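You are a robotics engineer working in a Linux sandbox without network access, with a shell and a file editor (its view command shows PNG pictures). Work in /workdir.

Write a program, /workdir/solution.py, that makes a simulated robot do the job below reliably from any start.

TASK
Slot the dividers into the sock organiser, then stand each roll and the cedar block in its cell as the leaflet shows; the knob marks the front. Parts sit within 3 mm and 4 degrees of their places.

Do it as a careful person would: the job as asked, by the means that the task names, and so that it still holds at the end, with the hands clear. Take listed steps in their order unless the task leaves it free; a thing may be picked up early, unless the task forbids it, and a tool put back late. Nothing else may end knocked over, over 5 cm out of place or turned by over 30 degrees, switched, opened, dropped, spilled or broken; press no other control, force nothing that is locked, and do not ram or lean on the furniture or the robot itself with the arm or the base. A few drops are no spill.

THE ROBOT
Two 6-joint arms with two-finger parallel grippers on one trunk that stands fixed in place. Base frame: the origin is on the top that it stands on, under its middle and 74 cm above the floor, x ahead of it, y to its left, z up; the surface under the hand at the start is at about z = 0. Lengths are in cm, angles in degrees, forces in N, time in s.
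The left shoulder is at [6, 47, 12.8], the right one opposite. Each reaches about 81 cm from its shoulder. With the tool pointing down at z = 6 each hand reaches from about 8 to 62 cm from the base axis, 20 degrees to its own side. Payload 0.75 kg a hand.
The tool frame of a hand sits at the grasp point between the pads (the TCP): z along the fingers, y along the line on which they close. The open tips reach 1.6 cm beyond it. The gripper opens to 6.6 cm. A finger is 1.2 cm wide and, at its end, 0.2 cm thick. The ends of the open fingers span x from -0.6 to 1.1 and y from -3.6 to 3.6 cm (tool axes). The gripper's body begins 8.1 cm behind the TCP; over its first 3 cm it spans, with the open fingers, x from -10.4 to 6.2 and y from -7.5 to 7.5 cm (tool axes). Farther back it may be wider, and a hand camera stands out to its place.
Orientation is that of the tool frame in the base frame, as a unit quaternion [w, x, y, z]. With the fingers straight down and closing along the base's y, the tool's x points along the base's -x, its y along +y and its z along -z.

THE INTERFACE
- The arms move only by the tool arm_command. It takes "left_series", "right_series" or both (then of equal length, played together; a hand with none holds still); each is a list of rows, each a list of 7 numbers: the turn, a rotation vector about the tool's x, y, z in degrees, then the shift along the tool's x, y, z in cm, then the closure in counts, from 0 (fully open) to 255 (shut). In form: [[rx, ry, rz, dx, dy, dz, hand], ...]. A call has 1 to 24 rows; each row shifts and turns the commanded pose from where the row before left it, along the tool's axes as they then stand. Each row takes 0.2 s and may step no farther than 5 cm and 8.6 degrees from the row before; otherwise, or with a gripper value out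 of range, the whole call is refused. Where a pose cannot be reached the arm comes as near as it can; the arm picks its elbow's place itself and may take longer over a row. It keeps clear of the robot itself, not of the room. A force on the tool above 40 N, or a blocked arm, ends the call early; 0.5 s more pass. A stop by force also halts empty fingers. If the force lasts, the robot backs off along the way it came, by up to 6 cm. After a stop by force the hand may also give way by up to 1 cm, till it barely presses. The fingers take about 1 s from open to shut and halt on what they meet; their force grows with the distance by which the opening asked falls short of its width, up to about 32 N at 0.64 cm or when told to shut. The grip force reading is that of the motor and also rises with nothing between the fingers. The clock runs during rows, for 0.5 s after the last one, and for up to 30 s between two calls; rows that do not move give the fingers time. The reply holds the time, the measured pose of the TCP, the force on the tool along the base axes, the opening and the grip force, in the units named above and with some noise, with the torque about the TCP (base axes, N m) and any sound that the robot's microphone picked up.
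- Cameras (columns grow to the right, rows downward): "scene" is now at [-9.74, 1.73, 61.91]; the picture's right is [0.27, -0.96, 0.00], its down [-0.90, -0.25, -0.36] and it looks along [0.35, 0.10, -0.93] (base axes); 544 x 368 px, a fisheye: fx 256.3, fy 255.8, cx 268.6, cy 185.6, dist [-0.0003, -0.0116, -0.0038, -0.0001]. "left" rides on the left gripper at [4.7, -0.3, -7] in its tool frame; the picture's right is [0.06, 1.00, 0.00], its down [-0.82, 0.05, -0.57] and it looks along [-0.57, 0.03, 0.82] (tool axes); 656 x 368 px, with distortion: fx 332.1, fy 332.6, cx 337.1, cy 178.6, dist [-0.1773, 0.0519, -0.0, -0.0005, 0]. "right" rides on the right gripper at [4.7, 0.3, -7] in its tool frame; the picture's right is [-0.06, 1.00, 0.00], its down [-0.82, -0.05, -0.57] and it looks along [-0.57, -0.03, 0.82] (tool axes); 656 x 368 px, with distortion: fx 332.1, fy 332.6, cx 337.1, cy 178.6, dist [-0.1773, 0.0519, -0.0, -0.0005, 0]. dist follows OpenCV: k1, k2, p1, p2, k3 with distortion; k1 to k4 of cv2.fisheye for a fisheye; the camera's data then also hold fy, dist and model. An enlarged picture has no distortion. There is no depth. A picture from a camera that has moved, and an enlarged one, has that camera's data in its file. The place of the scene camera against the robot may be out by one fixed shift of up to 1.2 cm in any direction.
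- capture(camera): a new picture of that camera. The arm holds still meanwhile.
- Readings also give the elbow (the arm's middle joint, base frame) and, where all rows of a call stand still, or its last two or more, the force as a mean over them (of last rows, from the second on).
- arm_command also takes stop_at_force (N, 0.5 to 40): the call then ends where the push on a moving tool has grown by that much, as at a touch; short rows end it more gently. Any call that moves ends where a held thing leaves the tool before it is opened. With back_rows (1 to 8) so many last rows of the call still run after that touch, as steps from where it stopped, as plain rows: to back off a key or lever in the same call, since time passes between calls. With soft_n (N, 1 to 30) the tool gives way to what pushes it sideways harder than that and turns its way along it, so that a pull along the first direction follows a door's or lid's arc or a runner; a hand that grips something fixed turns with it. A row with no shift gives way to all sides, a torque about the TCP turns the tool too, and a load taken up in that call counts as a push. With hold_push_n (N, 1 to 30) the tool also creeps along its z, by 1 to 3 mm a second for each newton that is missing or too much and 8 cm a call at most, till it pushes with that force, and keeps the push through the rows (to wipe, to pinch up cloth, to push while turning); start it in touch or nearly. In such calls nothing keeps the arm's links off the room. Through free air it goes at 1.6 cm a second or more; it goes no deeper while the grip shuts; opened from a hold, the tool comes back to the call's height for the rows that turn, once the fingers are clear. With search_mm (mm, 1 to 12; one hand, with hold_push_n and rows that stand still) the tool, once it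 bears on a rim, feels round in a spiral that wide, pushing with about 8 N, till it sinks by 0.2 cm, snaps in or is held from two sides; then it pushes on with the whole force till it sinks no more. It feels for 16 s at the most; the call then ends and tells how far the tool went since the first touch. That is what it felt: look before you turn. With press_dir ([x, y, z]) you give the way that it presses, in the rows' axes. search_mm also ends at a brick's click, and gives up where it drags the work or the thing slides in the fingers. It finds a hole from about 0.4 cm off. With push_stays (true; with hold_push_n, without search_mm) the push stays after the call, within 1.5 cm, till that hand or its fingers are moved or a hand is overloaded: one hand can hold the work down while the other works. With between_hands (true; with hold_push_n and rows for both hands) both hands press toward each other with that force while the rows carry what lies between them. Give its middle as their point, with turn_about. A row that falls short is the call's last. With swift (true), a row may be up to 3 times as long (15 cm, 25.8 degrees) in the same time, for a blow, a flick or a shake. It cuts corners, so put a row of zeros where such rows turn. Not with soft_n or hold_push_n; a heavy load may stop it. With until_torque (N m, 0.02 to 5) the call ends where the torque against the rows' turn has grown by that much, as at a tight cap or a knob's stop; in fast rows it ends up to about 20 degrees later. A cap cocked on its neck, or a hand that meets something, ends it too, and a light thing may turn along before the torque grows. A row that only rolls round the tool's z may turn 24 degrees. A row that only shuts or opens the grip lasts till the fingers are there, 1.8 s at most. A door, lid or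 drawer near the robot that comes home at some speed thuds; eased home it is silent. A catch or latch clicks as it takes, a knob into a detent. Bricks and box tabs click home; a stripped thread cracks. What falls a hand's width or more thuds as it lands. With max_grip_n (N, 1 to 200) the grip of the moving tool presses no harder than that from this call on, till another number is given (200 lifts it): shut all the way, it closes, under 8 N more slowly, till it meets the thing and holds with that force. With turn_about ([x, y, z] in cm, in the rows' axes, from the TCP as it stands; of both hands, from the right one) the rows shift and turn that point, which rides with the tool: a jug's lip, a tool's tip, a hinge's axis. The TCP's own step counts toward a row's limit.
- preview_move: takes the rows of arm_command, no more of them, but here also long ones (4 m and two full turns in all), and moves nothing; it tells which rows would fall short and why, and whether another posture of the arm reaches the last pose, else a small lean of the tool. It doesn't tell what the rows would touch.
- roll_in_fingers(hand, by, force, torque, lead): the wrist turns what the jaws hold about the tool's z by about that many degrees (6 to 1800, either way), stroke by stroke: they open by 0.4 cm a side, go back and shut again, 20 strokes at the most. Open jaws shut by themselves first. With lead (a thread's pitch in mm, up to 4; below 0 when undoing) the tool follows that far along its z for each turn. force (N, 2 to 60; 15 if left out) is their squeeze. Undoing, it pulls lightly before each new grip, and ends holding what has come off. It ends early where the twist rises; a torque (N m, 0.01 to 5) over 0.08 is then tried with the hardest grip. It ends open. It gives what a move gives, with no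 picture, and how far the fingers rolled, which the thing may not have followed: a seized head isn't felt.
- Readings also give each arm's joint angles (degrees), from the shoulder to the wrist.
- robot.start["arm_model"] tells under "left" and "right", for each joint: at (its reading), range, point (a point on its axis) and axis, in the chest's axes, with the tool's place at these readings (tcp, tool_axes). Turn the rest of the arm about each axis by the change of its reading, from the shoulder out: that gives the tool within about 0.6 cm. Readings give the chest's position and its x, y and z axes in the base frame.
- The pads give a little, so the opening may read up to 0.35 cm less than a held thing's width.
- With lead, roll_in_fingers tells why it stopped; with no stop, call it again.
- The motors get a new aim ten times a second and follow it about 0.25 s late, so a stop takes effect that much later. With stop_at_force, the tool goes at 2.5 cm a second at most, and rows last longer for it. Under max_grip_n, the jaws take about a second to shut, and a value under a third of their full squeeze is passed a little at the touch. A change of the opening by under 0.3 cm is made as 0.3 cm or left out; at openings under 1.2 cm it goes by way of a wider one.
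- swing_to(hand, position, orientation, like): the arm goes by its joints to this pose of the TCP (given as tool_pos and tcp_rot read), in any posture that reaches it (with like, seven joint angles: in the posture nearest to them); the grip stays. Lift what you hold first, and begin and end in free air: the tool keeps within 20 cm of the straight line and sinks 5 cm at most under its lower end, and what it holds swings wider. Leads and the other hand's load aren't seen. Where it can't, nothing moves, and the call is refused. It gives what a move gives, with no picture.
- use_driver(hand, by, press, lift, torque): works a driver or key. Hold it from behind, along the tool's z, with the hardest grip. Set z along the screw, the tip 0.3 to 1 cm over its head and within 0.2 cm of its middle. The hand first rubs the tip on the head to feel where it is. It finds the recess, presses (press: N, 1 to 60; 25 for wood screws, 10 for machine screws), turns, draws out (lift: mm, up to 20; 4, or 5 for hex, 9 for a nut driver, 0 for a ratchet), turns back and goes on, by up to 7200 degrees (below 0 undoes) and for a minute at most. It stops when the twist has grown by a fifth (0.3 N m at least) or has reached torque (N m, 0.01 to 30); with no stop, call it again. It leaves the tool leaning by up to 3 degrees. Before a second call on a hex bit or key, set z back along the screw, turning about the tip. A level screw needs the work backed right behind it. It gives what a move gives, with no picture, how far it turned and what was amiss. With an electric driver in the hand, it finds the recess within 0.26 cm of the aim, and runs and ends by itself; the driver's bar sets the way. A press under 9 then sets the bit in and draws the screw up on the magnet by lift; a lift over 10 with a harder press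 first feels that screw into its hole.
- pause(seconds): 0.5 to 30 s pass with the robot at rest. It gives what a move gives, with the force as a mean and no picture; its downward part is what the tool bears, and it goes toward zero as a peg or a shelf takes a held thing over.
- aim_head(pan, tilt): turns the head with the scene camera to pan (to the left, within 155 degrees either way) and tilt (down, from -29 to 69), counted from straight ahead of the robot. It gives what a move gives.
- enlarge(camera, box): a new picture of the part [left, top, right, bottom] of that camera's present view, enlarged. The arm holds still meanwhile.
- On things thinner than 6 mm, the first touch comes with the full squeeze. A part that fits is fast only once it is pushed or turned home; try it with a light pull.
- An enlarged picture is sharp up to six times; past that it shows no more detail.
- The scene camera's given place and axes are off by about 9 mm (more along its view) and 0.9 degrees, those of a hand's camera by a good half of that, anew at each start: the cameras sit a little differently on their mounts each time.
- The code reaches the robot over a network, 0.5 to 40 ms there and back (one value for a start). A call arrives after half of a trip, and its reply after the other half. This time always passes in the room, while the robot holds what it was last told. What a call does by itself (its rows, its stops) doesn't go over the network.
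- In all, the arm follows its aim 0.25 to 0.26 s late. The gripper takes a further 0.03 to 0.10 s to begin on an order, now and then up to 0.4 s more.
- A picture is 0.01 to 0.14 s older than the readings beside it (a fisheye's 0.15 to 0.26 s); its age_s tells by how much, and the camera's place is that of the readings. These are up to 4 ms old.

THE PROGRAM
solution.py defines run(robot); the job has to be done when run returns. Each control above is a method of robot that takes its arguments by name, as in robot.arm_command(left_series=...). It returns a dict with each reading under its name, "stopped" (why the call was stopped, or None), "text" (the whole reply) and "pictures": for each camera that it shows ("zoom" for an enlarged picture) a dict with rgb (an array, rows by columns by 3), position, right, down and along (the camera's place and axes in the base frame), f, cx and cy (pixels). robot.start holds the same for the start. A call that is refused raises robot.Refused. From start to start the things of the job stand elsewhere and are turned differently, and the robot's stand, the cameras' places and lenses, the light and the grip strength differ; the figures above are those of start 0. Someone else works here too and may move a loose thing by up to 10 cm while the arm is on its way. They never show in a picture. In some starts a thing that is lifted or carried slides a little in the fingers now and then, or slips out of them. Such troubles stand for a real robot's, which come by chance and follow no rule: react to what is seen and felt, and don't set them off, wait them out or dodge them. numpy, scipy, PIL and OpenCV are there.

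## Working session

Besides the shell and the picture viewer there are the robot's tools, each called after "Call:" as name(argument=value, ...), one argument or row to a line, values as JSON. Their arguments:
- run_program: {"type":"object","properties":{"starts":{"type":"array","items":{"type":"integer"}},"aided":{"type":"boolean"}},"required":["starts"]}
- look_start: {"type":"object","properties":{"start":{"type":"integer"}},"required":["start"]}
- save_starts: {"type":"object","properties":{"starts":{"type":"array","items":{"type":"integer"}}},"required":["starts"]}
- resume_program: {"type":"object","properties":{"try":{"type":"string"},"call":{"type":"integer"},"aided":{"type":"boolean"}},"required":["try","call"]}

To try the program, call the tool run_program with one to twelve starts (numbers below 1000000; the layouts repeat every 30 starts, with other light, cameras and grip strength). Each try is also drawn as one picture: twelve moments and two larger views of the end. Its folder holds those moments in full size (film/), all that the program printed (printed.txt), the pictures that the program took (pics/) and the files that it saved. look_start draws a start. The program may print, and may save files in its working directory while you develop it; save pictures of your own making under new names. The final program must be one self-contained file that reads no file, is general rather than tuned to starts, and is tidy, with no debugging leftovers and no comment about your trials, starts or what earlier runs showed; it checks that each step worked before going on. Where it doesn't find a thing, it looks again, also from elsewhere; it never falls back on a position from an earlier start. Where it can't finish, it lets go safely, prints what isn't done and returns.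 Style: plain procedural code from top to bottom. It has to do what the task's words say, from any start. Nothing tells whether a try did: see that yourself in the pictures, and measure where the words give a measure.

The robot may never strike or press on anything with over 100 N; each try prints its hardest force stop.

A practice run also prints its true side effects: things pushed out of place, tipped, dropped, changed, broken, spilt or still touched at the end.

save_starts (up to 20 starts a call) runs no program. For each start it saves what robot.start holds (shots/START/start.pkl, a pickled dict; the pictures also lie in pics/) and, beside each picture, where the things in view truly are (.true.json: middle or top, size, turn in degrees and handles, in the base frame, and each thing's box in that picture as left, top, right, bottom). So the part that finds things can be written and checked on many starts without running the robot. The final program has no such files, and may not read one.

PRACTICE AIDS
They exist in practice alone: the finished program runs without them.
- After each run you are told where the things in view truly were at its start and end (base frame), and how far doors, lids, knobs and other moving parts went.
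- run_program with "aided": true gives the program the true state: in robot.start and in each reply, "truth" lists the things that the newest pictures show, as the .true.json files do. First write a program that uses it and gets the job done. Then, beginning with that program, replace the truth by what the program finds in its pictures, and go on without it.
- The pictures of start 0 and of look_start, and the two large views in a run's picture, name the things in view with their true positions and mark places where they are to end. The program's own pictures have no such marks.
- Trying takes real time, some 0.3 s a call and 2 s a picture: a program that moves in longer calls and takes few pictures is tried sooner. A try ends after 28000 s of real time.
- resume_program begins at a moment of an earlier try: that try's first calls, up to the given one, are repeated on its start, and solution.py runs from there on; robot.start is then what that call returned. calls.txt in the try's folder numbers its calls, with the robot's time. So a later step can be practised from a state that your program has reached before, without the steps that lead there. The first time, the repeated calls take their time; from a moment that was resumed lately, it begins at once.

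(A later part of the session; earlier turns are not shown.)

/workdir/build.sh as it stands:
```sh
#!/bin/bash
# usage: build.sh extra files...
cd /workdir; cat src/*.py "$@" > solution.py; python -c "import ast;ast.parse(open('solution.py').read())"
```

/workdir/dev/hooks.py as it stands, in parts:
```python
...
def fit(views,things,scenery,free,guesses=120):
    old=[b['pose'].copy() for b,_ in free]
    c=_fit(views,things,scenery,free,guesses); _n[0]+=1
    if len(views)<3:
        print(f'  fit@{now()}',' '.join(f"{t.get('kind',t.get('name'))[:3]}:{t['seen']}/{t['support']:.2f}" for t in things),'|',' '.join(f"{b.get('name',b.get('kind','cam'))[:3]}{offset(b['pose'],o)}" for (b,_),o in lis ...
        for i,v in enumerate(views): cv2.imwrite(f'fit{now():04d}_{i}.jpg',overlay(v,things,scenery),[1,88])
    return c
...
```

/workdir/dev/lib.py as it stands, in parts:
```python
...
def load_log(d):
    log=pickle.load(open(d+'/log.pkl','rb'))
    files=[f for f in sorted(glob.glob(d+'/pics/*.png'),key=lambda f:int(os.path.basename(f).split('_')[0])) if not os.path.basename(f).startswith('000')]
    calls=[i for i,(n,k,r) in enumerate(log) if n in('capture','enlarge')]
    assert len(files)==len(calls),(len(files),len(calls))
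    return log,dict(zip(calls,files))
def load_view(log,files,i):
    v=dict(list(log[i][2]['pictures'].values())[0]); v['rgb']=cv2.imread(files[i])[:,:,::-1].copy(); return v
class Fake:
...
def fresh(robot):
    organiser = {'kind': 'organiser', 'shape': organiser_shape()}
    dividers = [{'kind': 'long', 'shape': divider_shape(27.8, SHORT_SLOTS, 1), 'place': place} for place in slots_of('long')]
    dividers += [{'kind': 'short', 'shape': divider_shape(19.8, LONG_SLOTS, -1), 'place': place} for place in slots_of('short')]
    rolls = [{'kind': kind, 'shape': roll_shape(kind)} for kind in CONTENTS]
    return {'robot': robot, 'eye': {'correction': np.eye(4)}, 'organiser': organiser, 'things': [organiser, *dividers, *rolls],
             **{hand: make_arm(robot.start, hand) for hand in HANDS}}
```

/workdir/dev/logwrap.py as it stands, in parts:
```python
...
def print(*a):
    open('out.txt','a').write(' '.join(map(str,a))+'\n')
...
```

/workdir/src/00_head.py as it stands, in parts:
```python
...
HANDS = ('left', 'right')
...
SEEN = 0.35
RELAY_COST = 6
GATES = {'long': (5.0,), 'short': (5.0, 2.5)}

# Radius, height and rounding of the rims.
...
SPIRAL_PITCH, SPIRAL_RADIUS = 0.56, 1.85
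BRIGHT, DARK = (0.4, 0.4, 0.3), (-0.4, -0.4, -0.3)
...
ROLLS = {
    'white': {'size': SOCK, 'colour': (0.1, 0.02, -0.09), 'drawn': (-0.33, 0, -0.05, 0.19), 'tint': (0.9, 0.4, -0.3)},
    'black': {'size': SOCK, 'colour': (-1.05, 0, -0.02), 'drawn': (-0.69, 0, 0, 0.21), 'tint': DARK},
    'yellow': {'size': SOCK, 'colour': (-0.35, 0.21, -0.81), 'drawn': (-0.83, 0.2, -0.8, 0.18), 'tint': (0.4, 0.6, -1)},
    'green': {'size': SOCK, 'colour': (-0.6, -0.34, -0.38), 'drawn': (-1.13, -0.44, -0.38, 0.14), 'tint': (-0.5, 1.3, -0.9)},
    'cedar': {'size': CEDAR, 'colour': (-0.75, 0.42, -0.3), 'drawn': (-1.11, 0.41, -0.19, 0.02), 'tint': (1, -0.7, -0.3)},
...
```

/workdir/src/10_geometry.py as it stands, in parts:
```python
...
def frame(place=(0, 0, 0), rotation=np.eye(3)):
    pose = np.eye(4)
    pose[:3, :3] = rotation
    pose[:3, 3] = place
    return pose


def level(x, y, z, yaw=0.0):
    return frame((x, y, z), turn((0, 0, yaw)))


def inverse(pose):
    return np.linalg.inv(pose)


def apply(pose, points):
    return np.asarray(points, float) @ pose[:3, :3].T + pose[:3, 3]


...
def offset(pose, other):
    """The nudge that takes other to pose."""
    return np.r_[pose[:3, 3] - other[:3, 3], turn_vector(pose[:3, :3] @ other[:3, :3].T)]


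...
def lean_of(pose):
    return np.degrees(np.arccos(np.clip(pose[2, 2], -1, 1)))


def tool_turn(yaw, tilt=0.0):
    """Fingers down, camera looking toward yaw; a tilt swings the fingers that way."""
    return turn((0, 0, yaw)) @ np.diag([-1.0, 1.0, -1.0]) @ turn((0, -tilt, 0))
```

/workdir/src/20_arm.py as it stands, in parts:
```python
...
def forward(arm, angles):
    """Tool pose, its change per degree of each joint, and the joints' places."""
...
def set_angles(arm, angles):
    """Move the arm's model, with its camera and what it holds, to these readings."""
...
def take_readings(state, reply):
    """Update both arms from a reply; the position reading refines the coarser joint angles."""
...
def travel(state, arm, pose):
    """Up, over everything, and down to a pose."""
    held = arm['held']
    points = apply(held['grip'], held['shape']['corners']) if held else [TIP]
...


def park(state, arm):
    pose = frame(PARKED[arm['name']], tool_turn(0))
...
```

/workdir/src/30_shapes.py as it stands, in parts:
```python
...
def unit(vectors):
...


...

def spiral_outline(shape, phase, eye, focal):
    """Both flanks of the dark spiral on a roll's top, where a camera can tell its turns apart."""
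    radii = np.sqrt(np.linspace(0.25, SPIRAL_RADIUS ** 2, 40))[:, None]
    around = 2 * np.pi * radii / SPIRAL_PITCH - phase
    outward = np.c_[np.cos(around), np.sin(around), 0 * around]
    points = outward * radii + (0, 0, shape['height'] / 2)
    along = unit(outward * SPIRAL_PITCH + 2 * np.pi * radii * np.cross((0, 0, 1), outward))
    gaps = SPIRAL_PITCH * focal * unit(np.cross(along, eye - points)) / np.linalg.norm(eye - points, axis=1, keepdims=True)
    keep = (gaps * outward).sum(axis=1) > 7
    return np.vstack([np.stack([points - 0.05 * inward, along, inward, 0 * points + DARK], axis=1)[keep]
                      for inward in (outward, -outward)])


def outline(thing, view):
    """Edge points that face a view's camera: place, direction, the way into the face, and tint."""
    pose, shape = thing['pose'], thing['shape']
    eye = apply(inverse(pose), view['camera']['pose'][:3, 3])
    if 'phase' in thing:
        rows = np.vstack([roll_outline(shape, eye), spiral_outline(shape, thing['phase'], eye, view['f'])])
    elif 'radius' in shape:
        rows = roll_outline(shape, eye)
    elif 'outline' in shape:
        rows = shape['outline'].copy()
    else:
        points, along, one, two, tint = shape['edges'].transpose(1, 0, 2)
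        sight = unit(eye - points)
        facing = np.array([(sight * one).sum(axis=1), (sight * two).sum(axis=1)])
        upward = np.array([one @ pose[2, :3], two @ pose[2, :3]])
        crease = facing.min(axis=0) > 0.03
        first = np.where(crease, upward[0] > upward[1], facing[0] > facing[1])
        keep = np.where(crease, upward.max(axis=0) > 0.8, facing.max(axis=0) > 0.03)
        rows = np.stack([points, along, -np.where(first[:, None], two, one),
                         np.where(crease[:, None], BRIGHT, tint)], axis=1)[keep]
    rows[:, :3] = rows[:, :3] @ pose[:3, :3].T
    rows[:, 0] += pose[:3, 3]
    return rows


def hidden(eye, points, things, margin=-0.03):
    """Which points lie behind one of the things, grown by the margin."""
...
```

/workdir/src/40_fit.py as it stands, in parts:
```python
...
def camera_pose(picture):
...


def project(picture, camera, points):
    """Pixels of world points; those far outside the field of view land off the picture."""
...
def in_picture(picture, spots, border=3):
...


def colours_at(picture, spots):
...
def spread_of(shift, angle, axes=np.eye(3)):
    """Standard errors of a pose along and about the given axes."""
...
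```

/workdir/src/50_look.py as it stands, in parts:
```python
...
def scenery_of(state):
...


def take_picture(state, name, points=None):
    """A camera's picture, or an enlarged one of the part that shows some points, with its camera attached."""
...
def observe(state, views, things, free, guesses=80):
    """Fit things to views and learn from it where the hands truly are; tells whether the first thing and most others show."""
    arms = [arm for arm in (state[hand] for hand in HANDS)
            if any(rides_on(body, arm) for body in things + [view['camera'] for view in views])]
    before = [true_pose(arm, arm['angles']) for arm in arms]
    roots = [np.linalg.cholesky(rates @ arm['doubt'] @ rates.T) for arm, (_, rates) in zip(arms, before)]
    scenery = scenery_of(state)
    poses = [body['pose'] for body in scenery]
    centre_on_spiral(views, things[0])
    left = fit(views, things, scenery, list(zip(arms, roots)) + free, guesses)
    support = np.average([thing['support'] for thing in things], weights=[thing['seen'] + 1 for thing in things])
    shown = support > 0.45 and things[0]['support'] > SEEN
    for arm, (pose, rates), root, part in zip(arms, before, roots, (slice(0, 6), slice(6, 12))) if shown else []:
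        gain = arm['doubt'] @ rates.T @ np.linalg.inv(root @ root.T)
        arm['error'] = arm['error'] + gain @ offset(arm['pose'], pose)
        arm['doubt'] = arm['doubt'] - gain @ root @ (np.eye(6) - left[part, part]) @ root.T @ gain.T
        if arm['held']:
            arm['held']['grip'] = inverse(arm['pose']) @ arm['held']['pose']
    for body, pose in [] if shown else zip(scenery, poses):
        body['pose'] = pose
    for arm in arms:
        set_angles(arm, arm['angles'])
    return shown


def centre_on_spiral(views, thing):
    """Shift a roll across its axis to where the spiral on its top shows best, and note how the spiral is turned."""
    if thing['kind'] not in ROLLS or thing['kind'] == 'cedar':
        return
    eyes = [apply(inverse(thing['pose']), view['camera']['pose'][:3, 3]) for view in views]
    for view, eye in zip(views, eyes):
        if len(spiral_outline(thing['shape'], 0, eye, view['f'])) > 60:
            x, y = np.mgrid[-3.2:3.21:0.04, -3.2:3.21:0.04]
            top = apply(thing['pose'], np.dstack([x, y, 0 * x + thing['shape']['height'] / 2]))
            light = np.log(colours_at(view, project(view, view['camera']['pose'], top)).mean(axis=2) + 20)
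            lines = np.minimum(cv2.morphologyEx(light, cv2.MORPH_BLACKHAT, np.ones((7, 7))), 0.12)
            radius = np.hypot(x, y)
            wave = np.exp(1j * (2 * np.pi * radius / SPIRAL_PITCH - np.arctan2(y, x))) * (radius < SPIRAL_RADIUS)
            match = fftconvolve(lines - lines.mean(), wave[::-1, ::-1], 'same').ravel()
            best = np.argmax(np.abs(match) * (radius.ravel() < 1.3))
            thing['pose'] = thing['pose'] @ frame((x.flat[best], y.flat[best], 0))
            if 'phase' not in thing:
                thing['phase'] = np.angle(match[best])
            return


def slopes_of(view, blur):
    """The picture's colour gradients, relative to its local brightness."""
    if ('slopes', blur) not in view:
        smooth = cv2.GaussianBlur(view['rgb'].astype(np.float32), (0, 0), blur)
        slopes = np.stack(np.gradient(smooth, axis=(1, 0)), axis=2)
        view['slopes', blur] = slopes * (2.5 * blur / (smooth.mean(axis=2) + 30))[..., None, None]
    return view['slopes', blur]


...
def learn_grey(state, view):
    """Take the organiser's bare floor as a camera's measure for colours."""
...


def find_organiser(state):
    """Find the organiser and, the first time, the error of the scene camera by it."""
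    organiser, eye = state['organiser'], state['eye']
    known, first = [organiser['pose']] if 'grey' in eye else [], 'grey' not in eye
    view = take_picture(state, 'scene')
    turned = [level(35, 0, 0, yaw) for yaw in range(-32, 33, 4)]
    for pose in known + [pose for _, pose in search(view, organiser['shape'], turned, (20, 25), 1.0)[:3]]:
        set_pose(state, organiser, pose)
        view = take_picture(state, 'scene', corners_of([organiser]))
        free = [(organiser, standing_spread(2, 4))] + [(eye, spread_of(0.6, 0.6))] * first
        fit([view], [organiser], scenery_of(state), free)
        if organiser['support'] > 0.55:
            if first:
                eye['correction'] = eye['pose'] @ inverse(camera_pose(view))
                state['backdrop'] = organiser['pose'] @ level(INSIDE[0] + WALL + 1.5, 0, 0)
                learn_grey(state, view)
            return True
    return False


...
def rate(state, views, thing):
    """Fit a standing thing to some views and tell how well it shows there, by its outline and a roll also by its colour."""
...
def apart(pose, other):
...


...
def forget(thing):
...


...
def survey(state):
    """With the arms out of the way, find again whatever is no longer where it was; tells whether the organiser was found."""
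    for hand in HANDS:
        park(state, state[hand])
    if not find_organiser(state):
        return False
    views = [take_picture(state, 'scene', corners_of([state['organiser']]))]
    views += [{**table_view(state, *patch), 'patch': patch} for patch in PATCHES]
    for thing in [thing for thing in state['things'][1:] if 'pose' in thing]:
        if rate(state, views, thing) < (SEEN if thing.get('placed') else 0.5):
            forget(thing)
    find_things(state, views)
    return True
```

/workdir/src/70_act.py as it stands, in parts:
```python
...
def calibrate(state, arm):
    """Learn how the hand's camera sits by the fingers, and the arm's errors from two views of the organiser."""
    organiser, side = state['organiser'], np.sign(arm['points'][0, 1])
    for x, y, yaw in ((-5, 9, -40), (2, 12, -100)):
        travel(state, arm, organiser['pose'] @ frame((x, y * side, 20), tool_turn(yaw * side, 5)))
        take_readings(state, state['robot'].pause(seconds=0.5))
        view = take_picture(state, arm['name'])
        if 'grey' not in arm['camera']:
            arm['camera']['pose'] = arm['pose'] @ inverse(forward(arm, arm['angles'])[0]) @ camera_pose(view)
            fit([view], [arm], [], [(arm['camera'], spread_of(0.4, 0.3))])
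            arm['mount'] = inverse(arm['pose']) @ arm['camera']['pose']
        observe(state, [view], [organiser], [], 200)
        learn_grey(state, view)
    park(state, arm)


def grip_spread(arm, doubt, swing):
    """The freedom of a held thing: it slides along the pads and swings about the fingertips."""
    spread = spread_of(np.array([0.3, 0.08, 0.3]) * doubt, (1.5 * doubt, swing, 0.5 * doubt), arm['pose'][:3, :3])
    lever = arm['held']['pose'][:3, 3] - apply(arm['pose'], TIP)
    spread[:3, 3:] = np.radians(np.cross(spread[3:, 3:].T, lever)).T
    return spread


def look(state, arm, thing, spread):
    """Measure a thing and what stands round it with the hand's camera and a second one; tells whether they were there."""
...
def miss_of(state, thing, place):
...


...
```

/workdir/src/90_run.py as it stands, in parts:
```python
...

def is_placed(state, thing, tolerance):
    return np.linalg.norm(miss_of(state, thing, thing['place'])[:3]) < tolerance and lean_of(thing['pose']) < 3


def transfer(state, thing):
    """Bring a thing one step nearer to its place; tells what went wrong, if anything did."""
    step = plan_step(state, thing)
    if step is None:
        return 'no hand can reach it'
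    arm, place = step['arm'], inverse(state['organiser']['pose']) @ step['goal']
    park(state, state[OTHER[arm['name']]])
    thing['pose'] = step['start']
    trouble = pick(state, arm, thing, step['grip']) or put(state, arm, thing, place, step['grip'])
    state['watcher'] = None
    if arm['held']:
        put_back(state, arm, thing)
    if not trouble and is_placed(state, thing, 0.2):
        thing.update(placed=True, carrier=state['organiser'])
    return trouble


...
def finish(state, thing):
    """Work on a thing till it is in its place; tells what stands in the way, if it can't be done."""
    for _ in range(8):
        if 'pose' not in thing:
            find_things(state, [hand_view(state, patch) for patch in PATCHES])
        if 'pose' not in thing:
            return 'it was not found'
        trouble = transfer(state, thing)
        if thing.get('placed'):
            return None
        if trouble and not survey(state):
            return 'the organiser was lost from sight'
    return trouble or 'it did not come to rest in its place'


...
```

View /workdir/view/a.png

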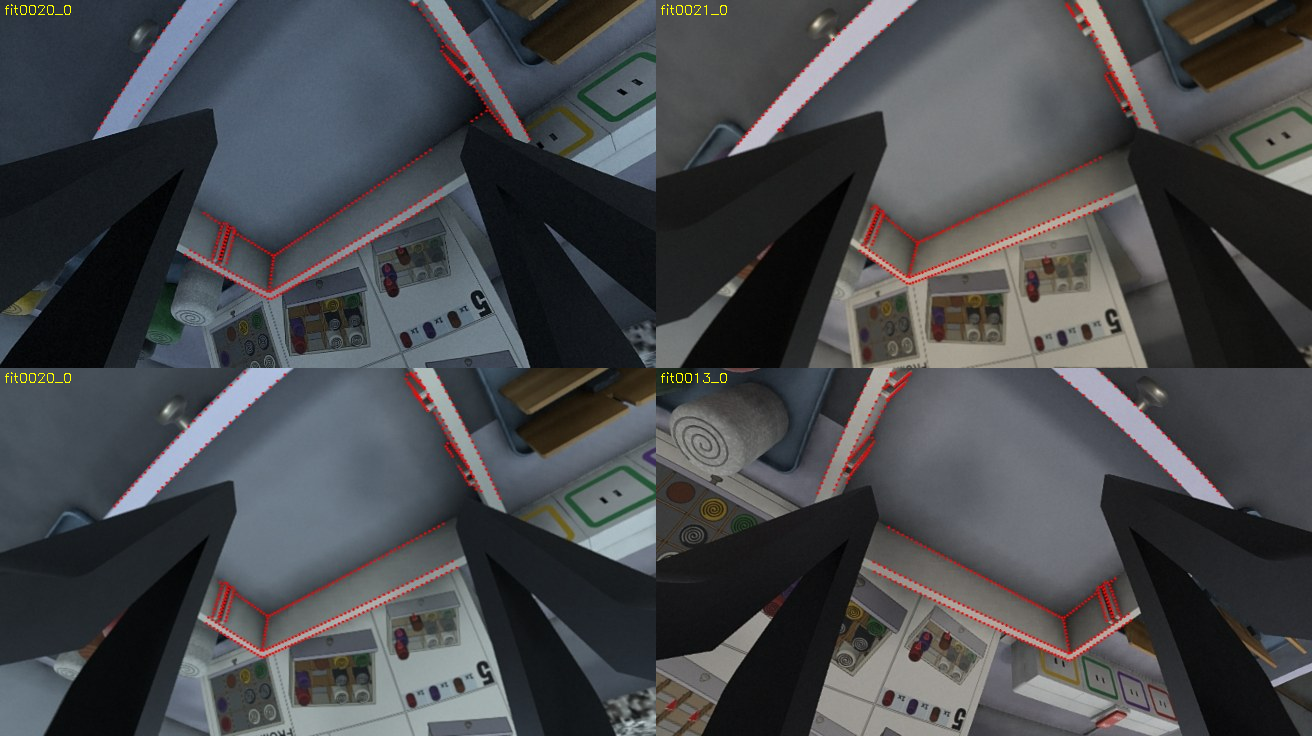

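```bash
cd /workdir && cat > dev/t4.py <<'EOF'
exec(open('dev/lib.py').read())
for d in sorted(glob.glob('runs/020_start*')+glob.glob('runs/019_start[123]*')):
    log,files=load_log(d); st=fresh(Fake(d))
    for h in HANDS:
        caps=[i for i in files if log[i][0]=='capture' and log[i][1]['camera']==h][:2]
        arm=st[h]; take_readings(st,log[caps[1]-1][2]); res=[]
        for use,g in (((0,),120),((0,),600),((1,),120),((0,1),120),((0,1),600)):
            views=[{**load_view(log,files,i),'camera':arm['camera']} for i in caps]
            P=arm['camera']['pose']=arm['pose']@inverse(forward(arm,arm['angles'])[0])@camera_pose(views[1])
            fit([views[k] for k in use],[arm],[],[(arm['camera'],spread_of(.4,.3))],g)
            res.append(f"{arm['support']:.2f}{(inverse(arm['pose'])@arm['camera']['pose']-inverse(arm['pose'])@P)[:3,3]}")
        print(d[5:],h[0],*res)
EOF
python3 dev/t4.py
```

```text
019_start11 l 0.91[ 0.24 -0.    0.11] 0.91[ 0.24 -0.    0.11] 0.90[ 0.25 -0.01  0.11] 0.93[ 0.24 -0.01  0.11] 0.93[ 0.24 -0.01  0.11]
019_start11 r 0.89[0.1  0.34 0.08] 0.89[0.1  0.34 0.08] 0.91[0.1  0.34 0.09] 0.94[0.11 0.34 0.1 ] 0.94[0.11 0.34 0.1 ]
019_start2 l 0.90[0.04 0.13 0.31] 0.90[0.04 0.13 0.31] 0.90[0.04 0.13 0.31] 0.92[0.04 0.12 0.31] 0.92[0.04 0.12 0.31]
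019_start2 r 0.92[ 0.17 -0.39 -0.28] 0.92[ 0.17 -0.39 -0.28] 0.96[ 0.17 -0.39 -0.28] 0.96[ 0.18 -0.39 -0.28] 0.96[ 0.18 -0.39 -0.28]
019_start3 l 0.87[ 0.21  0.36 -0.19] 0.87[ 0.21  0.36 -0.19] 0.95[ 0.21  0.36 -0.19] 0.92[ 0.21  0.37 -0.2 ] 0.92[ 0.21  0.37 -0.2 ]
019_start3 r 0.93[-0.71 -0.06 -0.06] 0.93[-0.71 -0.06 -0.06] 0.94[-0.71 -0.06 -0.06] 0.95[-0.71 -0.05 -0.06] 0.95[-0.71 -0.05 -0.06]
020_start1 l 0.94[ 0.31  0.21 -0.65] 0.94[ 0.31  0.21 -0.65] 0.86[ 0.3   0.22 -0.65] 0.91[ 0.31  0.21 -0.66] 0.91[ 0.31  0.21 -0.66]
020_start1 r 0.95[ 0.05 -0.4  -0.19] 0.95[ 0.05 -0.4  -0.19] 0.98[ 0.05 -0.4  -0.18] 0.96[ 0.05 -0.39 -0.18] 0.96[ 0.05 -0.39 -0.18]
020_start4 l 0.45[-0.16  0.1  -0.02] 0.45[-0.16  0.1  -0.02] 0.46[-0.2   0.07  0.08] 0.82[-0.57 -0.2   0.97] 0.82[-0.57 -0.2   0.97]
020_start4 r 0.93[ 0.75 -0.06  0.16] 0.93[ 0.75 -0.06  0.16] 0.90[ 0.75 -0.06  0.16] 0.94[ 0.75 -0.06  0.15] 0.94[ 0.75 -0.06  0.15]
020_start5 l 0.45[-0.22 -0.25  0.12] 0.48[-0.23 -0.26  0.16] 0.53[-0.34 -0.31  0.37] 0.93[-0.57 -0.48  0.98] 0.93[-0.57 -0.48  0.98]
020_start5 r 0.91[ 0.19 -0.05 -0.02] 0.91[ 0.19 -0.05 -0.02] 0.88[ 0.19 -0.05 -0.02] 0.91[ 0.19 -0.03 -0.02] 0.91[ 0.19 -0.03 -0.02]
020_start6 l 0.97[ 0.17 -0.   -0.22] 0.97[ 0.17 -0.   -0.22] 0.97[ 0.17 -0.   -0.22] 0.97[ 0.17 -0.   -0.22] 0.97[ 0.17 -0.   -0.22]
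020_start6 r 0.92[-0.04 -0.14  0.82] 0.92[-0.04 -0.14  0.82] 0.91[-0.04 -0.14  0.83] 0.94[-0.04 -0.14  0.84] 0.94[-0.04 -0.14  0.84]
020_start7 l 0.75[-0.12 -0.34  0.09] 0.75[-0.12 -0.34  0.09] 0.73[-0.12 -0.35  0.11] 0.82[-0.11 -0.38  0.17] 0.82[-0.11 -0.38  0.17]
020_start7 r 0.88[-0.32  0.22  0.11] 0.88[-0.32  0.22  0.11] 0.92[-0.33  0.22  0.12] 0.93[-0.33  0.22  0.11] 0.93[-0.33  0.22  0.11]
020_start8 l 0.90[ 0.2   0.09 -0.34] 0.90[ 0.2   0.09 -0.34] 0.93[ 0.2   0.09 -0.34] 0.92[ 0.2   0.08 -0.34] 0.92[ 0.2   0.08 -0.34]
020_start8 r 0.92[-0.04  0.5   0.27] 0.92[-0.04  0.5   0.27] 0.92[-0.04  0.5   0.28] 0.94[-0.04  0.51  0.28] 0.94[-0.04  0.51  0.28]
```

```bash
cd /workdir && sed -i "s/spread_of(.4,.3))/spread_of((.45,.45,1),.3,P[:3,:3]))/; s/(((0,),120),((0,),600),((1,),120),((0,1),120),((0,1),600))/(((0,),120),((1,),120),((0,1),120),((0,1),400))/" dev/t4.py && python3 dev/t4.py | grep -E 'start[4567]'
cat >> dev/lib.py <<'EOF'
def load_look(d,i,log,files):
    st,arm,thing,spread=pickle.load(open(f'{d}/look{i:04d}.pkl','rb'))
    class R:
        start=log[0][2]
        def capture(s,camera): return {'pictures':{camera:load_view(log,files,i)}}
        def enlarge(s,camera,box): return {'pictures':{'zoom':load_view(log,files,i+1)}}
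    st['robot']=R(); return st,arm,thing,spread
def true_err(log,i,st,thing):
    mine=inverse(st['organiser']['pose'])@thing['pose']
    T=log[i+1][2]['truth']+log[i][2]['truth']
    o=next(t for _,_,r in log[:i+2][::-1] for t in r.get('truth',[]) if t['name']=='sock organiser')
    O=level(*o['centre'][:2],0,o['yaw']+90)@level(1.2,0,0)
    t=min(T,key=lambda t:np.linalg.norm(apply(inverse(O),t['centre'])-mine[:3,3])+(t['name']=='sock organiser')*9)
    return mine[:3,3]-apply(inverse(O),t['centre']),t['tilt'],o['yaw']
EOF
```

```text
020_start4 l 0.80[-0.57 -0.19  0.98] 0.83[-0.57 -0.19  0.98] 0.83[-0.58 -0.21  0.98] 0.83[-0.58 -0.21  0.98]
020_start4 r 0.92[ 0.75 -0.06  0.15] 0.90[ 0.76 -0.06  0.16] 0.94[ 0.75 -0.06  0.15] 0.94[ 0.75 -0.06  0.15]
020_start5 l 0.93[-0.57 -0.48  0.98] 0.92[-0.57 -0.48  0.99] 0.93[-0.57 -0.49  0.99] 0.93[-0.57 -0.48  0.99]
020_start5 r 0.91[ 0.19 -0.05 -0.02] 0.88[ 0.19 -0.05 -0.02] 0.91[ 0.19 -0.03 -0.02] 0.91[ 0.19 -0.03 -0.02]
020_start6 l 0.97[ 0.17 -0.   -0.22] 0.97[ 0.17 -0.   -0.22] 0.97[ 0.17 -0.   -0.22] 0.97[ 0.17 -0.   -0.22]
020_start6 r 0.94[-0.04 -0.14  0.84] 0.92[-0.04 -0.15  0.84] 0.94[-0.04 -0.14  0.84] 0.94[-0.04 -0.14  0.84]
020_start7 l 0.76[-0.12 -0.35  0.1 ] 0.74[-0.12 -0.35  0.11] 0.83[-0.11 -0.38  0.18] 0.83[-0.11 -0.38  0.18]
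020_start7 r 0.88[-0.32  0.22  0.11] 0.92[-0.33  0.22  0.12] 0.93[-0.33  0.22  0.11] 0.93[-0.33  0.22  0.11]
```

```bash
cd /workdir && cat > dev/t5.py <<'EOF'
exec(open('dev/lib.py').read())
import re
exec(open(sys.argv[1]).read()) if len(sys.argv)>1 else None
cases=[]
for d in sorted(glob.glob('runs/020_start*')):
    log,files=load_log(d); first=True
    for l in open(d+'/out.txt'):
        if l.startswith('====='): first=True; hand=l.split()[3]
        if l.startswith(('look','LOOKFAIL')) and 'slid' in l and l.split()[2] in ROLLS and first:
            first=False
            if not (d[-1] in '45' and hand=='l'): cases.append((d,int(l.split()[1])-2,log,files))
def trial(label,prep):
    res={}
    for d,i,log,files in cases:
        st,arm,thing,sp=load_look(d,i,log,files); g=thing['grip']
        sp=prep(st,arm,thing)
        ok=look(st,arm,thing,sp) if sp is not None else True
        e,tilt,oy=true_err(log,i,st,thing); X=unit((inverse(st['organiser']['pose'])@arm['pose'])[:3,0]*(1,1,0))
        res.setdefault(thing['kind'] if thing['kind'] in('black','cedar','white') else 'other',[]).append([e@X,e@np.cross(X,(0,0,1)),e[2],offset(thing['grip'],g)[4],thing['support'],ok])
    print(label)
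    for k,v in sorted(res.items()): v=np.array(v,float); print('  ',k,len(v),'mean',v.mean(0),'std',v.std(0)[:5],'max',abs(v).max(0)[:4],'minsup',v[:,4].min().round(2))
def nospiral(st,arm,t):
    t.pop('phase',None); globals()['centre_on_spiral']=lambda *a:None; return grip_spread(arm,1,3)
trial('prior',lambda st,arm,t:None)
trial('now',lambda st,arm,t:grip_spread(arm,1,3))
trial('swing .7',lambda st,arm,t:grip_spread(arm,1,.7))
trial('nospiral',nospiral)
EOF
python3 dev/t5.py
```

```text
prior
   black 33 mean [ 0.04 -0.02 -0.04  0.    0.49  1.  ] std [0.09 0.05 0.14 0.   0.07] max [0.26 0.12 0.41 0.  ] minsup 0.37
   cedar 6 mean [ 0.01 -0.   -0.    0.    0.9   1.  ] std [0.03 0.05 0.08 0.   0.  ] max [0.04 0.09 0.13 0.  ] minsup 0.89
   other 34 mean [ 0.06 -0.01 -0.02  0.    0.71  1.  ] std [0.07 0.07 0.14 0.   0.07] max [0.26 0.15 0.61 0.  ] minsup 0.57
   white 16 mean [ 0.15 -0.03  0.02  0.    0.71  1.  ] std [0.12 0.07 0.23 0.   0.07] max [0.42 0.21 0.54 0.  ] minsup 0.59
now
   black 33 mean [-0.03 -0.03 -0.06 -1.2   0.51  1.  ] std [0.15 0.06 0.11 1.2  0.07] max [0.35 0.15 0.27 2.73] minsup 0.38
   cedar 6 mean [ 0.03 -0.04  0.02  0.19  0.53  1.  ] std [0.02 0.07 0.04 0.19 0.05] max [0.06 0.13 0.09 0.44] minsup 0.47
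   other 34 mean [ 0.05 -0.02 -0.03 -0.4   0.69  1.  ] std [0.06 0.06 0.07 0.55 0.05] max [0.18 0.19 0.23 2.1 ] minsup 0.6
   white 16 mean [ 0.15 -0.05 -0.03 -0.29  0.65  0.94] std [0.18 0.04 0.18 0.72 0.11] max [0.74 0.11 0.5  2.  ] minsup 0.31
swing .7
   black 33 mean [ 0.03 -0.02 -0.06 -0.29  0.5   1.  ] std [0.1  0.07 0.08 0.19 0.07] max [0.19 0.18 0.25 0.61] minsup 0.41
   cedar 6 mean [ 0.03 -0.04  0.02  0.07  0.53  1.  ] std [0.02 0.07 0.04 0.07 0.05] max [0.06 0.13 0.1  0.18] minsup 0.47
   other 34 mean [ 0.05 -0.02 -0.03 -0.23  0.69  1.  ] std [0.06 0.07 0.06 0.18 0.05] max [0.18 0.21 0.24 0.52] minsup 0.6
   white 16 mean [ 0.15 -0.05 -0.03 -0.17  0.64  0.94] std [0.18 0.05 0.19 0.18 0.12] max [0.73 0.11 0.5  0.51] minsup 0.3
nospiral
   black 33 mean [-0.04 -0.02 -0.05 -0.17  0.41  0.76] std [0.13 0.06 0.14 0.85 0.08] max [0.3  0.15 0.41 2.85] minsup 0.27
   cedar 6 mean [ 0.03 -0.04  0.02  0.19  0.53  1.  ] std [0.02 0.07 0.04 0.19 0.05] max [0.06 0.13 0.09 0.44] minsup 0.47
   other 34 mean [ 0.04 -0.02  0.02  0.39  0.57  1.  ] std [0.06 0.06 0.1  0.57 0.1 ] max [0.17 0.2  0.48 2.44] minsup 0.4
   white 16 mean [ 0.12 -0.04 -0.03 -0.21  0.57  1.  ] std [0.09 0.05 0.14 0.51 0.08] max [0.28 0.11 0.22 1.11] minsup 0.48
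```

```bash
cd /workdir && cat > dev/t6.py <<'EOF'
src=open('dev/t5.py').read().split("trial('prior'")[0]; sys_argv=None
exec(src)
_c=centre_on_spiral
for d,i,log,files in cases:
    out=[]
    for mode in range(3):
        st,arm,thing,sp=load_look(d,i,log,files); g=thing['grip']
        if thing['kind']!='white': break
        centre_on_spiral=_c; had='phase' in thing
        if mode==1: look(st,arm,thing,grip_spread(arm,1,.7))
        if mode==2: nospiral(st,arm,thing); look(st,arm,thing,grip_spread(arm,1,.7))
        e,tilt,oy=true_err(log,i,st,thing); X=unit((inverse(st['organiser']['pose'])@arm['pose'])[:3,0]*(1,1,0))
        out.append(f"{np.array([e@X,e[2]])} {thing['support']:.2f} {offset(thing['grip'],g)[[0,2]]}")
    else: print(d[9:],i,arm['name'][0],had,'tilt',round(180-lean_of(arm['pose'])),tilt,*out,sep=' | ')
EOF
python3 dev/t6.py
```

```text
start1 | 337 | r | True | tilt | 14 | 1 | [ 0.12 -0.14] 0.76 [0. 0.] | [ 0.09 -0.2 ] 0.68 [0.03 0.01] | [ 0.11 -0.11] 0.54 [ 0.01 -0.09]
start1 | 370 | r | True | tilt | 30 | 0 | [ 0.16 -0.18] 0.59 [0. 0.] | [ 0.09 -0.21] 0.63 [-0.03  0.06] | [ 0.05 -0.15] 0.50 [-0.1   0.03]
start4 | 294 | r | True | tilt | 1 | 1 | [ 0.19 -0.02] 0.76 [0. 0.] | [0.12 0.02] 0.75 [0.04 0.02] | [0.11 0.09] 0.71 [ 0.02 -0.05]
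start4 | 356 | r | True | tilt | 30 | 0 | [0.19 0.03] 0.60 [0. 0.] | [ 0.09 -0.16] 0.66 [-0.1   0.16] | [ 0.08 -0.11] 0.55 [-0.13  0.12]
start5 | 415 | r | True | tilt | 29 | 2 | [0.22 0.3 ] 0.74 [0. 0.] | [0.73 0.2 ] 0.39 [ 0.55 -0.22] | [ 0.22 -0.04] 0.52 [0.22 0.23]
start5 | 481 | r | True | tilt | 1 | 1 | [ 0.42 -0.31] 0.63 [0. 0.] | [ 0.23 -0.31] 0.68 [-0.05  0.04] | [ 0.23 -0.21] 0.55 [-0.07 -0.07]
start6 | 319 | r | True | tilt | 24 | 1 | [ 0.06 -0.17] 0.76 [0. 0.] | [ 0.11 -0.15] 0.75 [ 0.04 -0.04] | [ 0.11 -0.09] 0.68 [ 0.03 -0.09]
start6 | 351 | r | True | tilt | 1 | 1 | [ 0.15 -0.03] 0.62 [0. 0.] | [0.14 0.05] 0.73 [0.03 0.  ] | [0.13 0.14] 0.68 [ 0.02 -0.08]
start6 | 381 | l | True | tilt | 1 | 0 | [ 0.03 -0.02] 0.79 [0. 0.] | [-0.07  0.  ] 0.67 [ 0.03 -0.02] | [-0.12 -0.02] 0.48 [ 0.   -0.01]
start7 | 314 | r | True | tilt | 1 | 1 | [0.   0.03] 0.75 [0. 0.] | [0.12 0.07] 0.74 [-0.01  0.01] | [0.12 0.15] 0.69 [-0.03 -0.07]
start7 | 343 | l | True | tilt | 1 | 0 | [-0.05 -0.02] 0.80 [0. 0.] | [-0.01 -0.07] 0.65 [0.03 0.06] | [-0.01 -0.07] 0.49 [0.02 0.05]
start7 | 373 | r | True | tilt | 30 | 1 | [ 0.19 -0.04] 0.62 [0. 0.] | [ 0.12 -0.16] 0.67 [-0.04  0.11] | [ 0.08 -0.13] 0.58 [-0.09  0.11]
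start7 | 411 | l | True | tilt | 10 | 1 | [ 0.29 -0.06] 0.68 [0. 0.] | [ 0.24 -0.1 ] 0.62 [-0.08  0.09] | [ 0.23 -0.16] 0.50 [-0.08  0.15]
start8 | 321 | r | True | tilt | 29 | 2 | [0.15 0.5 ] 0.77 [0. 0.] | [0.15 0.5 ] 0.30 [0. 0.] | [0.23 0.23] 0.54 [0.24 0.17]
start8 | 353 | r | True | tilt | 1 | 1 | [0.29 0.54] 0.67 [0. 0.] | [0.32 0.17] 0.64 [0.07 0.41] | [0.26 0.19] 0.49 [0.01 0.38]
start8 | 382 | l | True | tilt | 1 | 1 | [ 0.06 -0.08] 0.79 [0. 0.] | [-0.03 -0.1 ] 0.63 [0.04 0.02] | [-0.02 -0.12] 0.48 [0.05 0.04]
```

```bash
cd /workdir && cat > dev/ed.py <<'EOF'
def sub(f,a,b,cnt=1):
    f='/workdir/src/'+f; s=open(f).read(); assert a in s,(f,a); open(f,'w').write(s.replace(a,b,cnt))
def between(f,a,b,new):
    f='/workdir/src/'+f; s=open(f).read(); i=s.index(a); j=s.index(b,i) if b else len(s); open(f,'w').write(s[:i]+new+s[j:])
EOF
python3 - <<'EOF'
exec(open('dev/ed.py').read())
between('30_shapes.py','def spiral_outline(','def outline(','''def spiral_outline(shape, phase, eye, focal):
    """Both flanks of the dark spiral on a roll's top, or nothing if a camera can't tell its turns apart."""
    radii = np.sqrt(np.linspace(0.25, SPIRAL_RADIUS ** 2, 40))[:, None]
    around = 2 * np.pi * radii / SPIRAL_PITCH - phase
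    outward = np.c_[np.cos(around), np.sin(around), 0 * around]
    points = outward * radii + (0, 0, shape['height'] / 2)
    along = unit(outward * SPIRAL_PITCH + 2 * np.pi * radii * np.cross((0, 0, 1), outward))
    tints = np.tile(DARK, (len(radii), 1)) * np.exp(-0.45 * shape['colour'][0])
    rows = np.vstack([np.stack([points - 0.05 * inward, along, inward, tints], axis=1) for inward in (outward, -outward)])
    sight = eye - points
    return rows if (SPIRAL_PITCH * focal * sight[:, 2] / (sight ** 2).sum(axis=1)).min() > 6.5 else rows[:0]


''')
between('50_look.py','def centre_on_spiral(','def slopes_of(','''def shows_spiral(view, thing, scenery):
    if thing['kind'] not in ROLLS or thing['kind'] == 'cedar':
        return False
    eye = view['camera']['pose'][:3, 3]
    points = apply(thing['pose'], spiral_outline(thing['shape'], 0, apply(inverse(thing['pose']), eye), view['f'])[:, 0])
    covered = hidden(eye, points, [other for other in scenery if other is not thing])
    return (in_picture(view, project(view, view['camera']['pose'], points)) & ~covered).sum() > 70


def centre_on_spiral(views, thing, scenery):
    """Shift a roll across its axis to where the spiral on its top shows best, and note how the spiral is turned."""
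    for view in [view for view in views if shows_spiral(view, thing, scenery)][:1]:
        x, y = np.mgrid[-3.2:3.21:0.04, -3.2:3.21:0.04]
        top = apply(thing['pose'], np.dstack([x, y, 0 * x + thing['shape']['height'] / 2]))
        light = np.log(colours_at(view, project(view, view['camera']['pose'], top)).mean(axis=2) + 20)
        lines = np.minimum(cv2.morphologyEx(light, cv2.MORPH_BLACKHAT, np.ones((7, 7))), 0.12)
        radius = np.hypot(x, y)
        wave = np.exp(1j * (2 * np.pi * radius / SPIRAL_PITCH - np.arctan2(y, x))) * (radius < SPIRAL_RADIUS)
        match = fftconvolve(lines - lines.mean(), wave[::-1, ::-1], 'same').ravel()
        best = np.argmax(np.abs(match) * (radius.ravel() < 1.3))
        thing['pose'] = thing['pose'] @ frame((x.flat[best], y.flat[best], 0))
        thing.setdefault('phase', np.angle(match[best]))


''')
sub('50_look.py',"centre_on_spiral(views, things[0])","centre_on_spiral(views, things[0], scenery)")
sub('50_look.py',"centre_on_spiral(views, thing)\n","centre_on_spiral(views, thing, scenery_of(state))\n")
sub('50_look.py',"[(eye, spread_of(0.6, 0.6))]","[(eye, spread_of((0.6, 0.6, 1.2), 0.6, eye['pose'][:3, :3]))]")
between('70_act.py',"    organiser, side = state['organiser'], np","def grip_spread",'''    organiser, camera, side, views = state['organiser'], arm['camera'], np.sign(arm['points'][0, 1]), []
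    for x, y, yaw in ((-5, 9, -40), (2, 12, -100)):
        travel(state, arm, organiser['pose'] @ frame((x, y * side, 20), tool_turn(yaw * side, 5)))
        take_readings(state, state['robot'].pause(seconds=0.5))
        views.append({**take_picture(state, arm['name']), 'angles': arm['angles']})
    camera['pose'] = arm['pose'] @ inverse(forward(arm, arm['angles'])[0]) @ camera_pose(views[-1])
    fit(views, [arm], [], [(camera, spread_of((0.45, 0.45, 1), 0.3, camera['pose'][:3, :3]))], 300)
    arm['mount'] = inverse(arm['pose']) @ camera['pose']
    for view in views:
        set_angles(arm, view['angles'])
        observe(state, [view], [organiser], [], 300)
    learn_grey(state, views[-1])
    park(state, arm)


''')
sub('70_act.py','''    """The freedom of a held thing: it slides along the pads and swings about the fingertips."""
    spread = spread_of(np.array([0.3, 0.08, 0.3]) * doubt, (1.5 * doubt, swing, 0.5 * doubt), arm['pose'][:3, :3])''',
'''    """The freedom of a held thing: it slides along the pads and swings about the fingertips, a roll less than a divider."""
    angles = np.array([1.5 * doubt, swing, 0.5 * doubt]) * (0.25 if arm['held']['kind'] in ROLLS else 1)
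    spread = spread_of(np.array([0.3, 0.08, 0.3]) * doubt, angles, arm['pose'][:3, :3])''')
between('90_run.py','def is_placed(','def transfer(','''def is_placed(state, thing, tolerance):
    """Whether a thing is in its place; a divider's slots fix it sideways better than the cameras can tell."""
    miss = miss_of(state, thing, thing['place'])
    if thing['kind'] in ROLLS:
        return np.linalg.norm(miss[:3]) < tolerance and lean_of(thing['pose']) < 3
    return np.hypot(*miss[:2]) < 0.8 and miss[2] < 0.2 and lean_of(thing['pose']) < 1.5


''')
sub('50_look.py','''    for thing in [thing for thing in state['things'][1:] if 'pose' in thing]:
        if rate(state, views, thing) < (SEEN if thing.get('placed') else 0.5):
            forget(thing)
''','''    for thing in [thing for thing in state['things'][1:] if 'pose' in thing]:
        before = thing['pose']
        if rate(state, views, thing) < (SEEN if thing.get('placed') else 0.5):
            forget(thing)
        elif thing.get('placed') and thing['kind'] not in ROLLS:
            thing['pose'] = before
''')
sub('90_run.py','''        if 'pose' not in thing:
            return 'it was not found'
        trouble = transfer(state, thing)
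        if thing.get('placed'):
            return None
''','''        if 'pose' not in thing:
            return 'it was not found'
        trouble = transfer(state, thing)
        if thing.get('placed') or trouble == UNREACHABLE:
            return trouble
''')
sub('90_run.py',"return 'no hand can reach it'","return UNREACHABLE")
sub('00_head.py',"RELAY_COST = 6\n","RELAY_COST = 6\nUNREACHABLE = 'no hand can reach it'\n")
EOF
sed -i "s/^trial('prior'.*//; s/^trial('swing .7'.*//; s/^trial('nospiral'.*//" dev/t5.py; python3 dev/t5.py; grep -h '  rate' runs/020_start[5678]/out.txt | tail -400 | awk '{k=$2; v=$NF; if($0 ~ /err/){ if(!(k in n)||v<mn[k])mn[k]=v; n[k]++; s[k]+=v}} END{for(k in n) print k,n[k],s[k]/n[k],mn[k]}'
```

```text
now
   black 33 mean [ 0.04 -0.04 -0.05 -0.37  0.54  1.  ] std [0.1  0.07 0.08 0.25 0.06] max [0.22 0.21 0.26 0.92] minsup 0.45
   cedar 6 mean [ 0.03 -0.03  0.02  0.08  0.53  1.  ] std [0.02 0.07 0.04 0.08 0.05] max [0.06 0.13 0.11 0.2 ] minsup 0.47
   other 34 mean [ 0.05 -0.03 -0.03 -0.23  0.7   1.  ] std [0.06 0.06 0.06 0.18 0.05] max [0.18 0.22 0.23 0.49] minsup 0.61
   white 16 mean [ 0.12 -0.04 -0.05 -0.1   0.64  1.  ] std [0.1  0.05 0.13 0.14 0.08] max [0.31 0.12 0.29 0.4 ] minsup 0.49
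purple 37 0.505135 0.01
red 30 0.744 0.0
white 54 0.697963 0.18
yellow 30 0.688667 0.03
cedar 30 0.591 0.02
short 79 0.652405 0.2
long 54 0.569074 0.35
black 56 0.572679 0.28
green 30 0.647667 0.04
```

```bash
cd /workdir && ./build.sh dev/logwrap.py dev/hooks.py && python3 -c "import solution" && cat > dev/sum2.py <<'EOF'
exec(open('dev/lib.py').read())
import re
def finals(log):
    seen={}
    T=next(r['truth'] for n,k,r in log[::-1] if n=='enlarge' and r.get('truth') and any(t['name']=='sock organiser' for t in r['truth']) and len(r['truth'])>13)
    o=[t for t in T if t['name']=='sock organiser'][0]; O=level(*o['centre'][:2],0,o['yaw']+90)@level(1.2,0,0)
    longs=[apply(inverse(O),t['centre']) for t in T if t['name']=='short divider']
    out=[]
    for t in T:
        if 'roll' in t['name'] or 'cedar' in t['name']:
            p=apply(inverse(O),t['centre']); out.append(min(np.hypot(p[0]-x,p[1]-y) for x in(-20/3,0,20/3) for y in(-10.5,-3.5,3.5,10.5)))
    return np.sort(out)[::-1]
for d in sorted(glob.glob('runs/'+sys.argv[1]+'_start*')):
    L=open(d+'/out.txt').read().split('\n')
    try: f=finals(pickle.load(open(d+'/log.pkl','rb')))[:4]
    except StopIteration: f=''
    print('##',d[5:],[l[:60] for l in L if l.startswith(('Done','Not','cpu'))][:3],f,'transfers',sum(l.startswith('=====') for l in L))
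    last=None; shown=0
    def show(s):
        global shown; shown+=1
        if shown<=int(sys.argv[2] if len(sys.argv)>2 else 8): print('  ',s[:150])
    for l in L:
        if l.startswith('====='): last=l
        if l.startswith(('STOP','SOUND','LOOKFAIL','STRAIGHT','HAND_V')): show(l[:110])
        if l.startswith('RESULT'):
            n=int(l.split()[1])-int(last.split()[1]); kind=last.split()[2]
            if ' None ' not in l[:20] or n>(85 if kind in('long','short') else 45) or 'False' in l and abs(float(re.findall(r'est \[ *([-\d\.]+)',l)[0]))<12 and kind in ROLLS: show(' '.join(last.split()[1:4]+last.split()[5:7])+f' -> {n} '+l.split(None,2)[2][:110])
        if l.startswith('SURVEY') and "[]" not in l: show(l)
EOF
```

```text
(no output)
```

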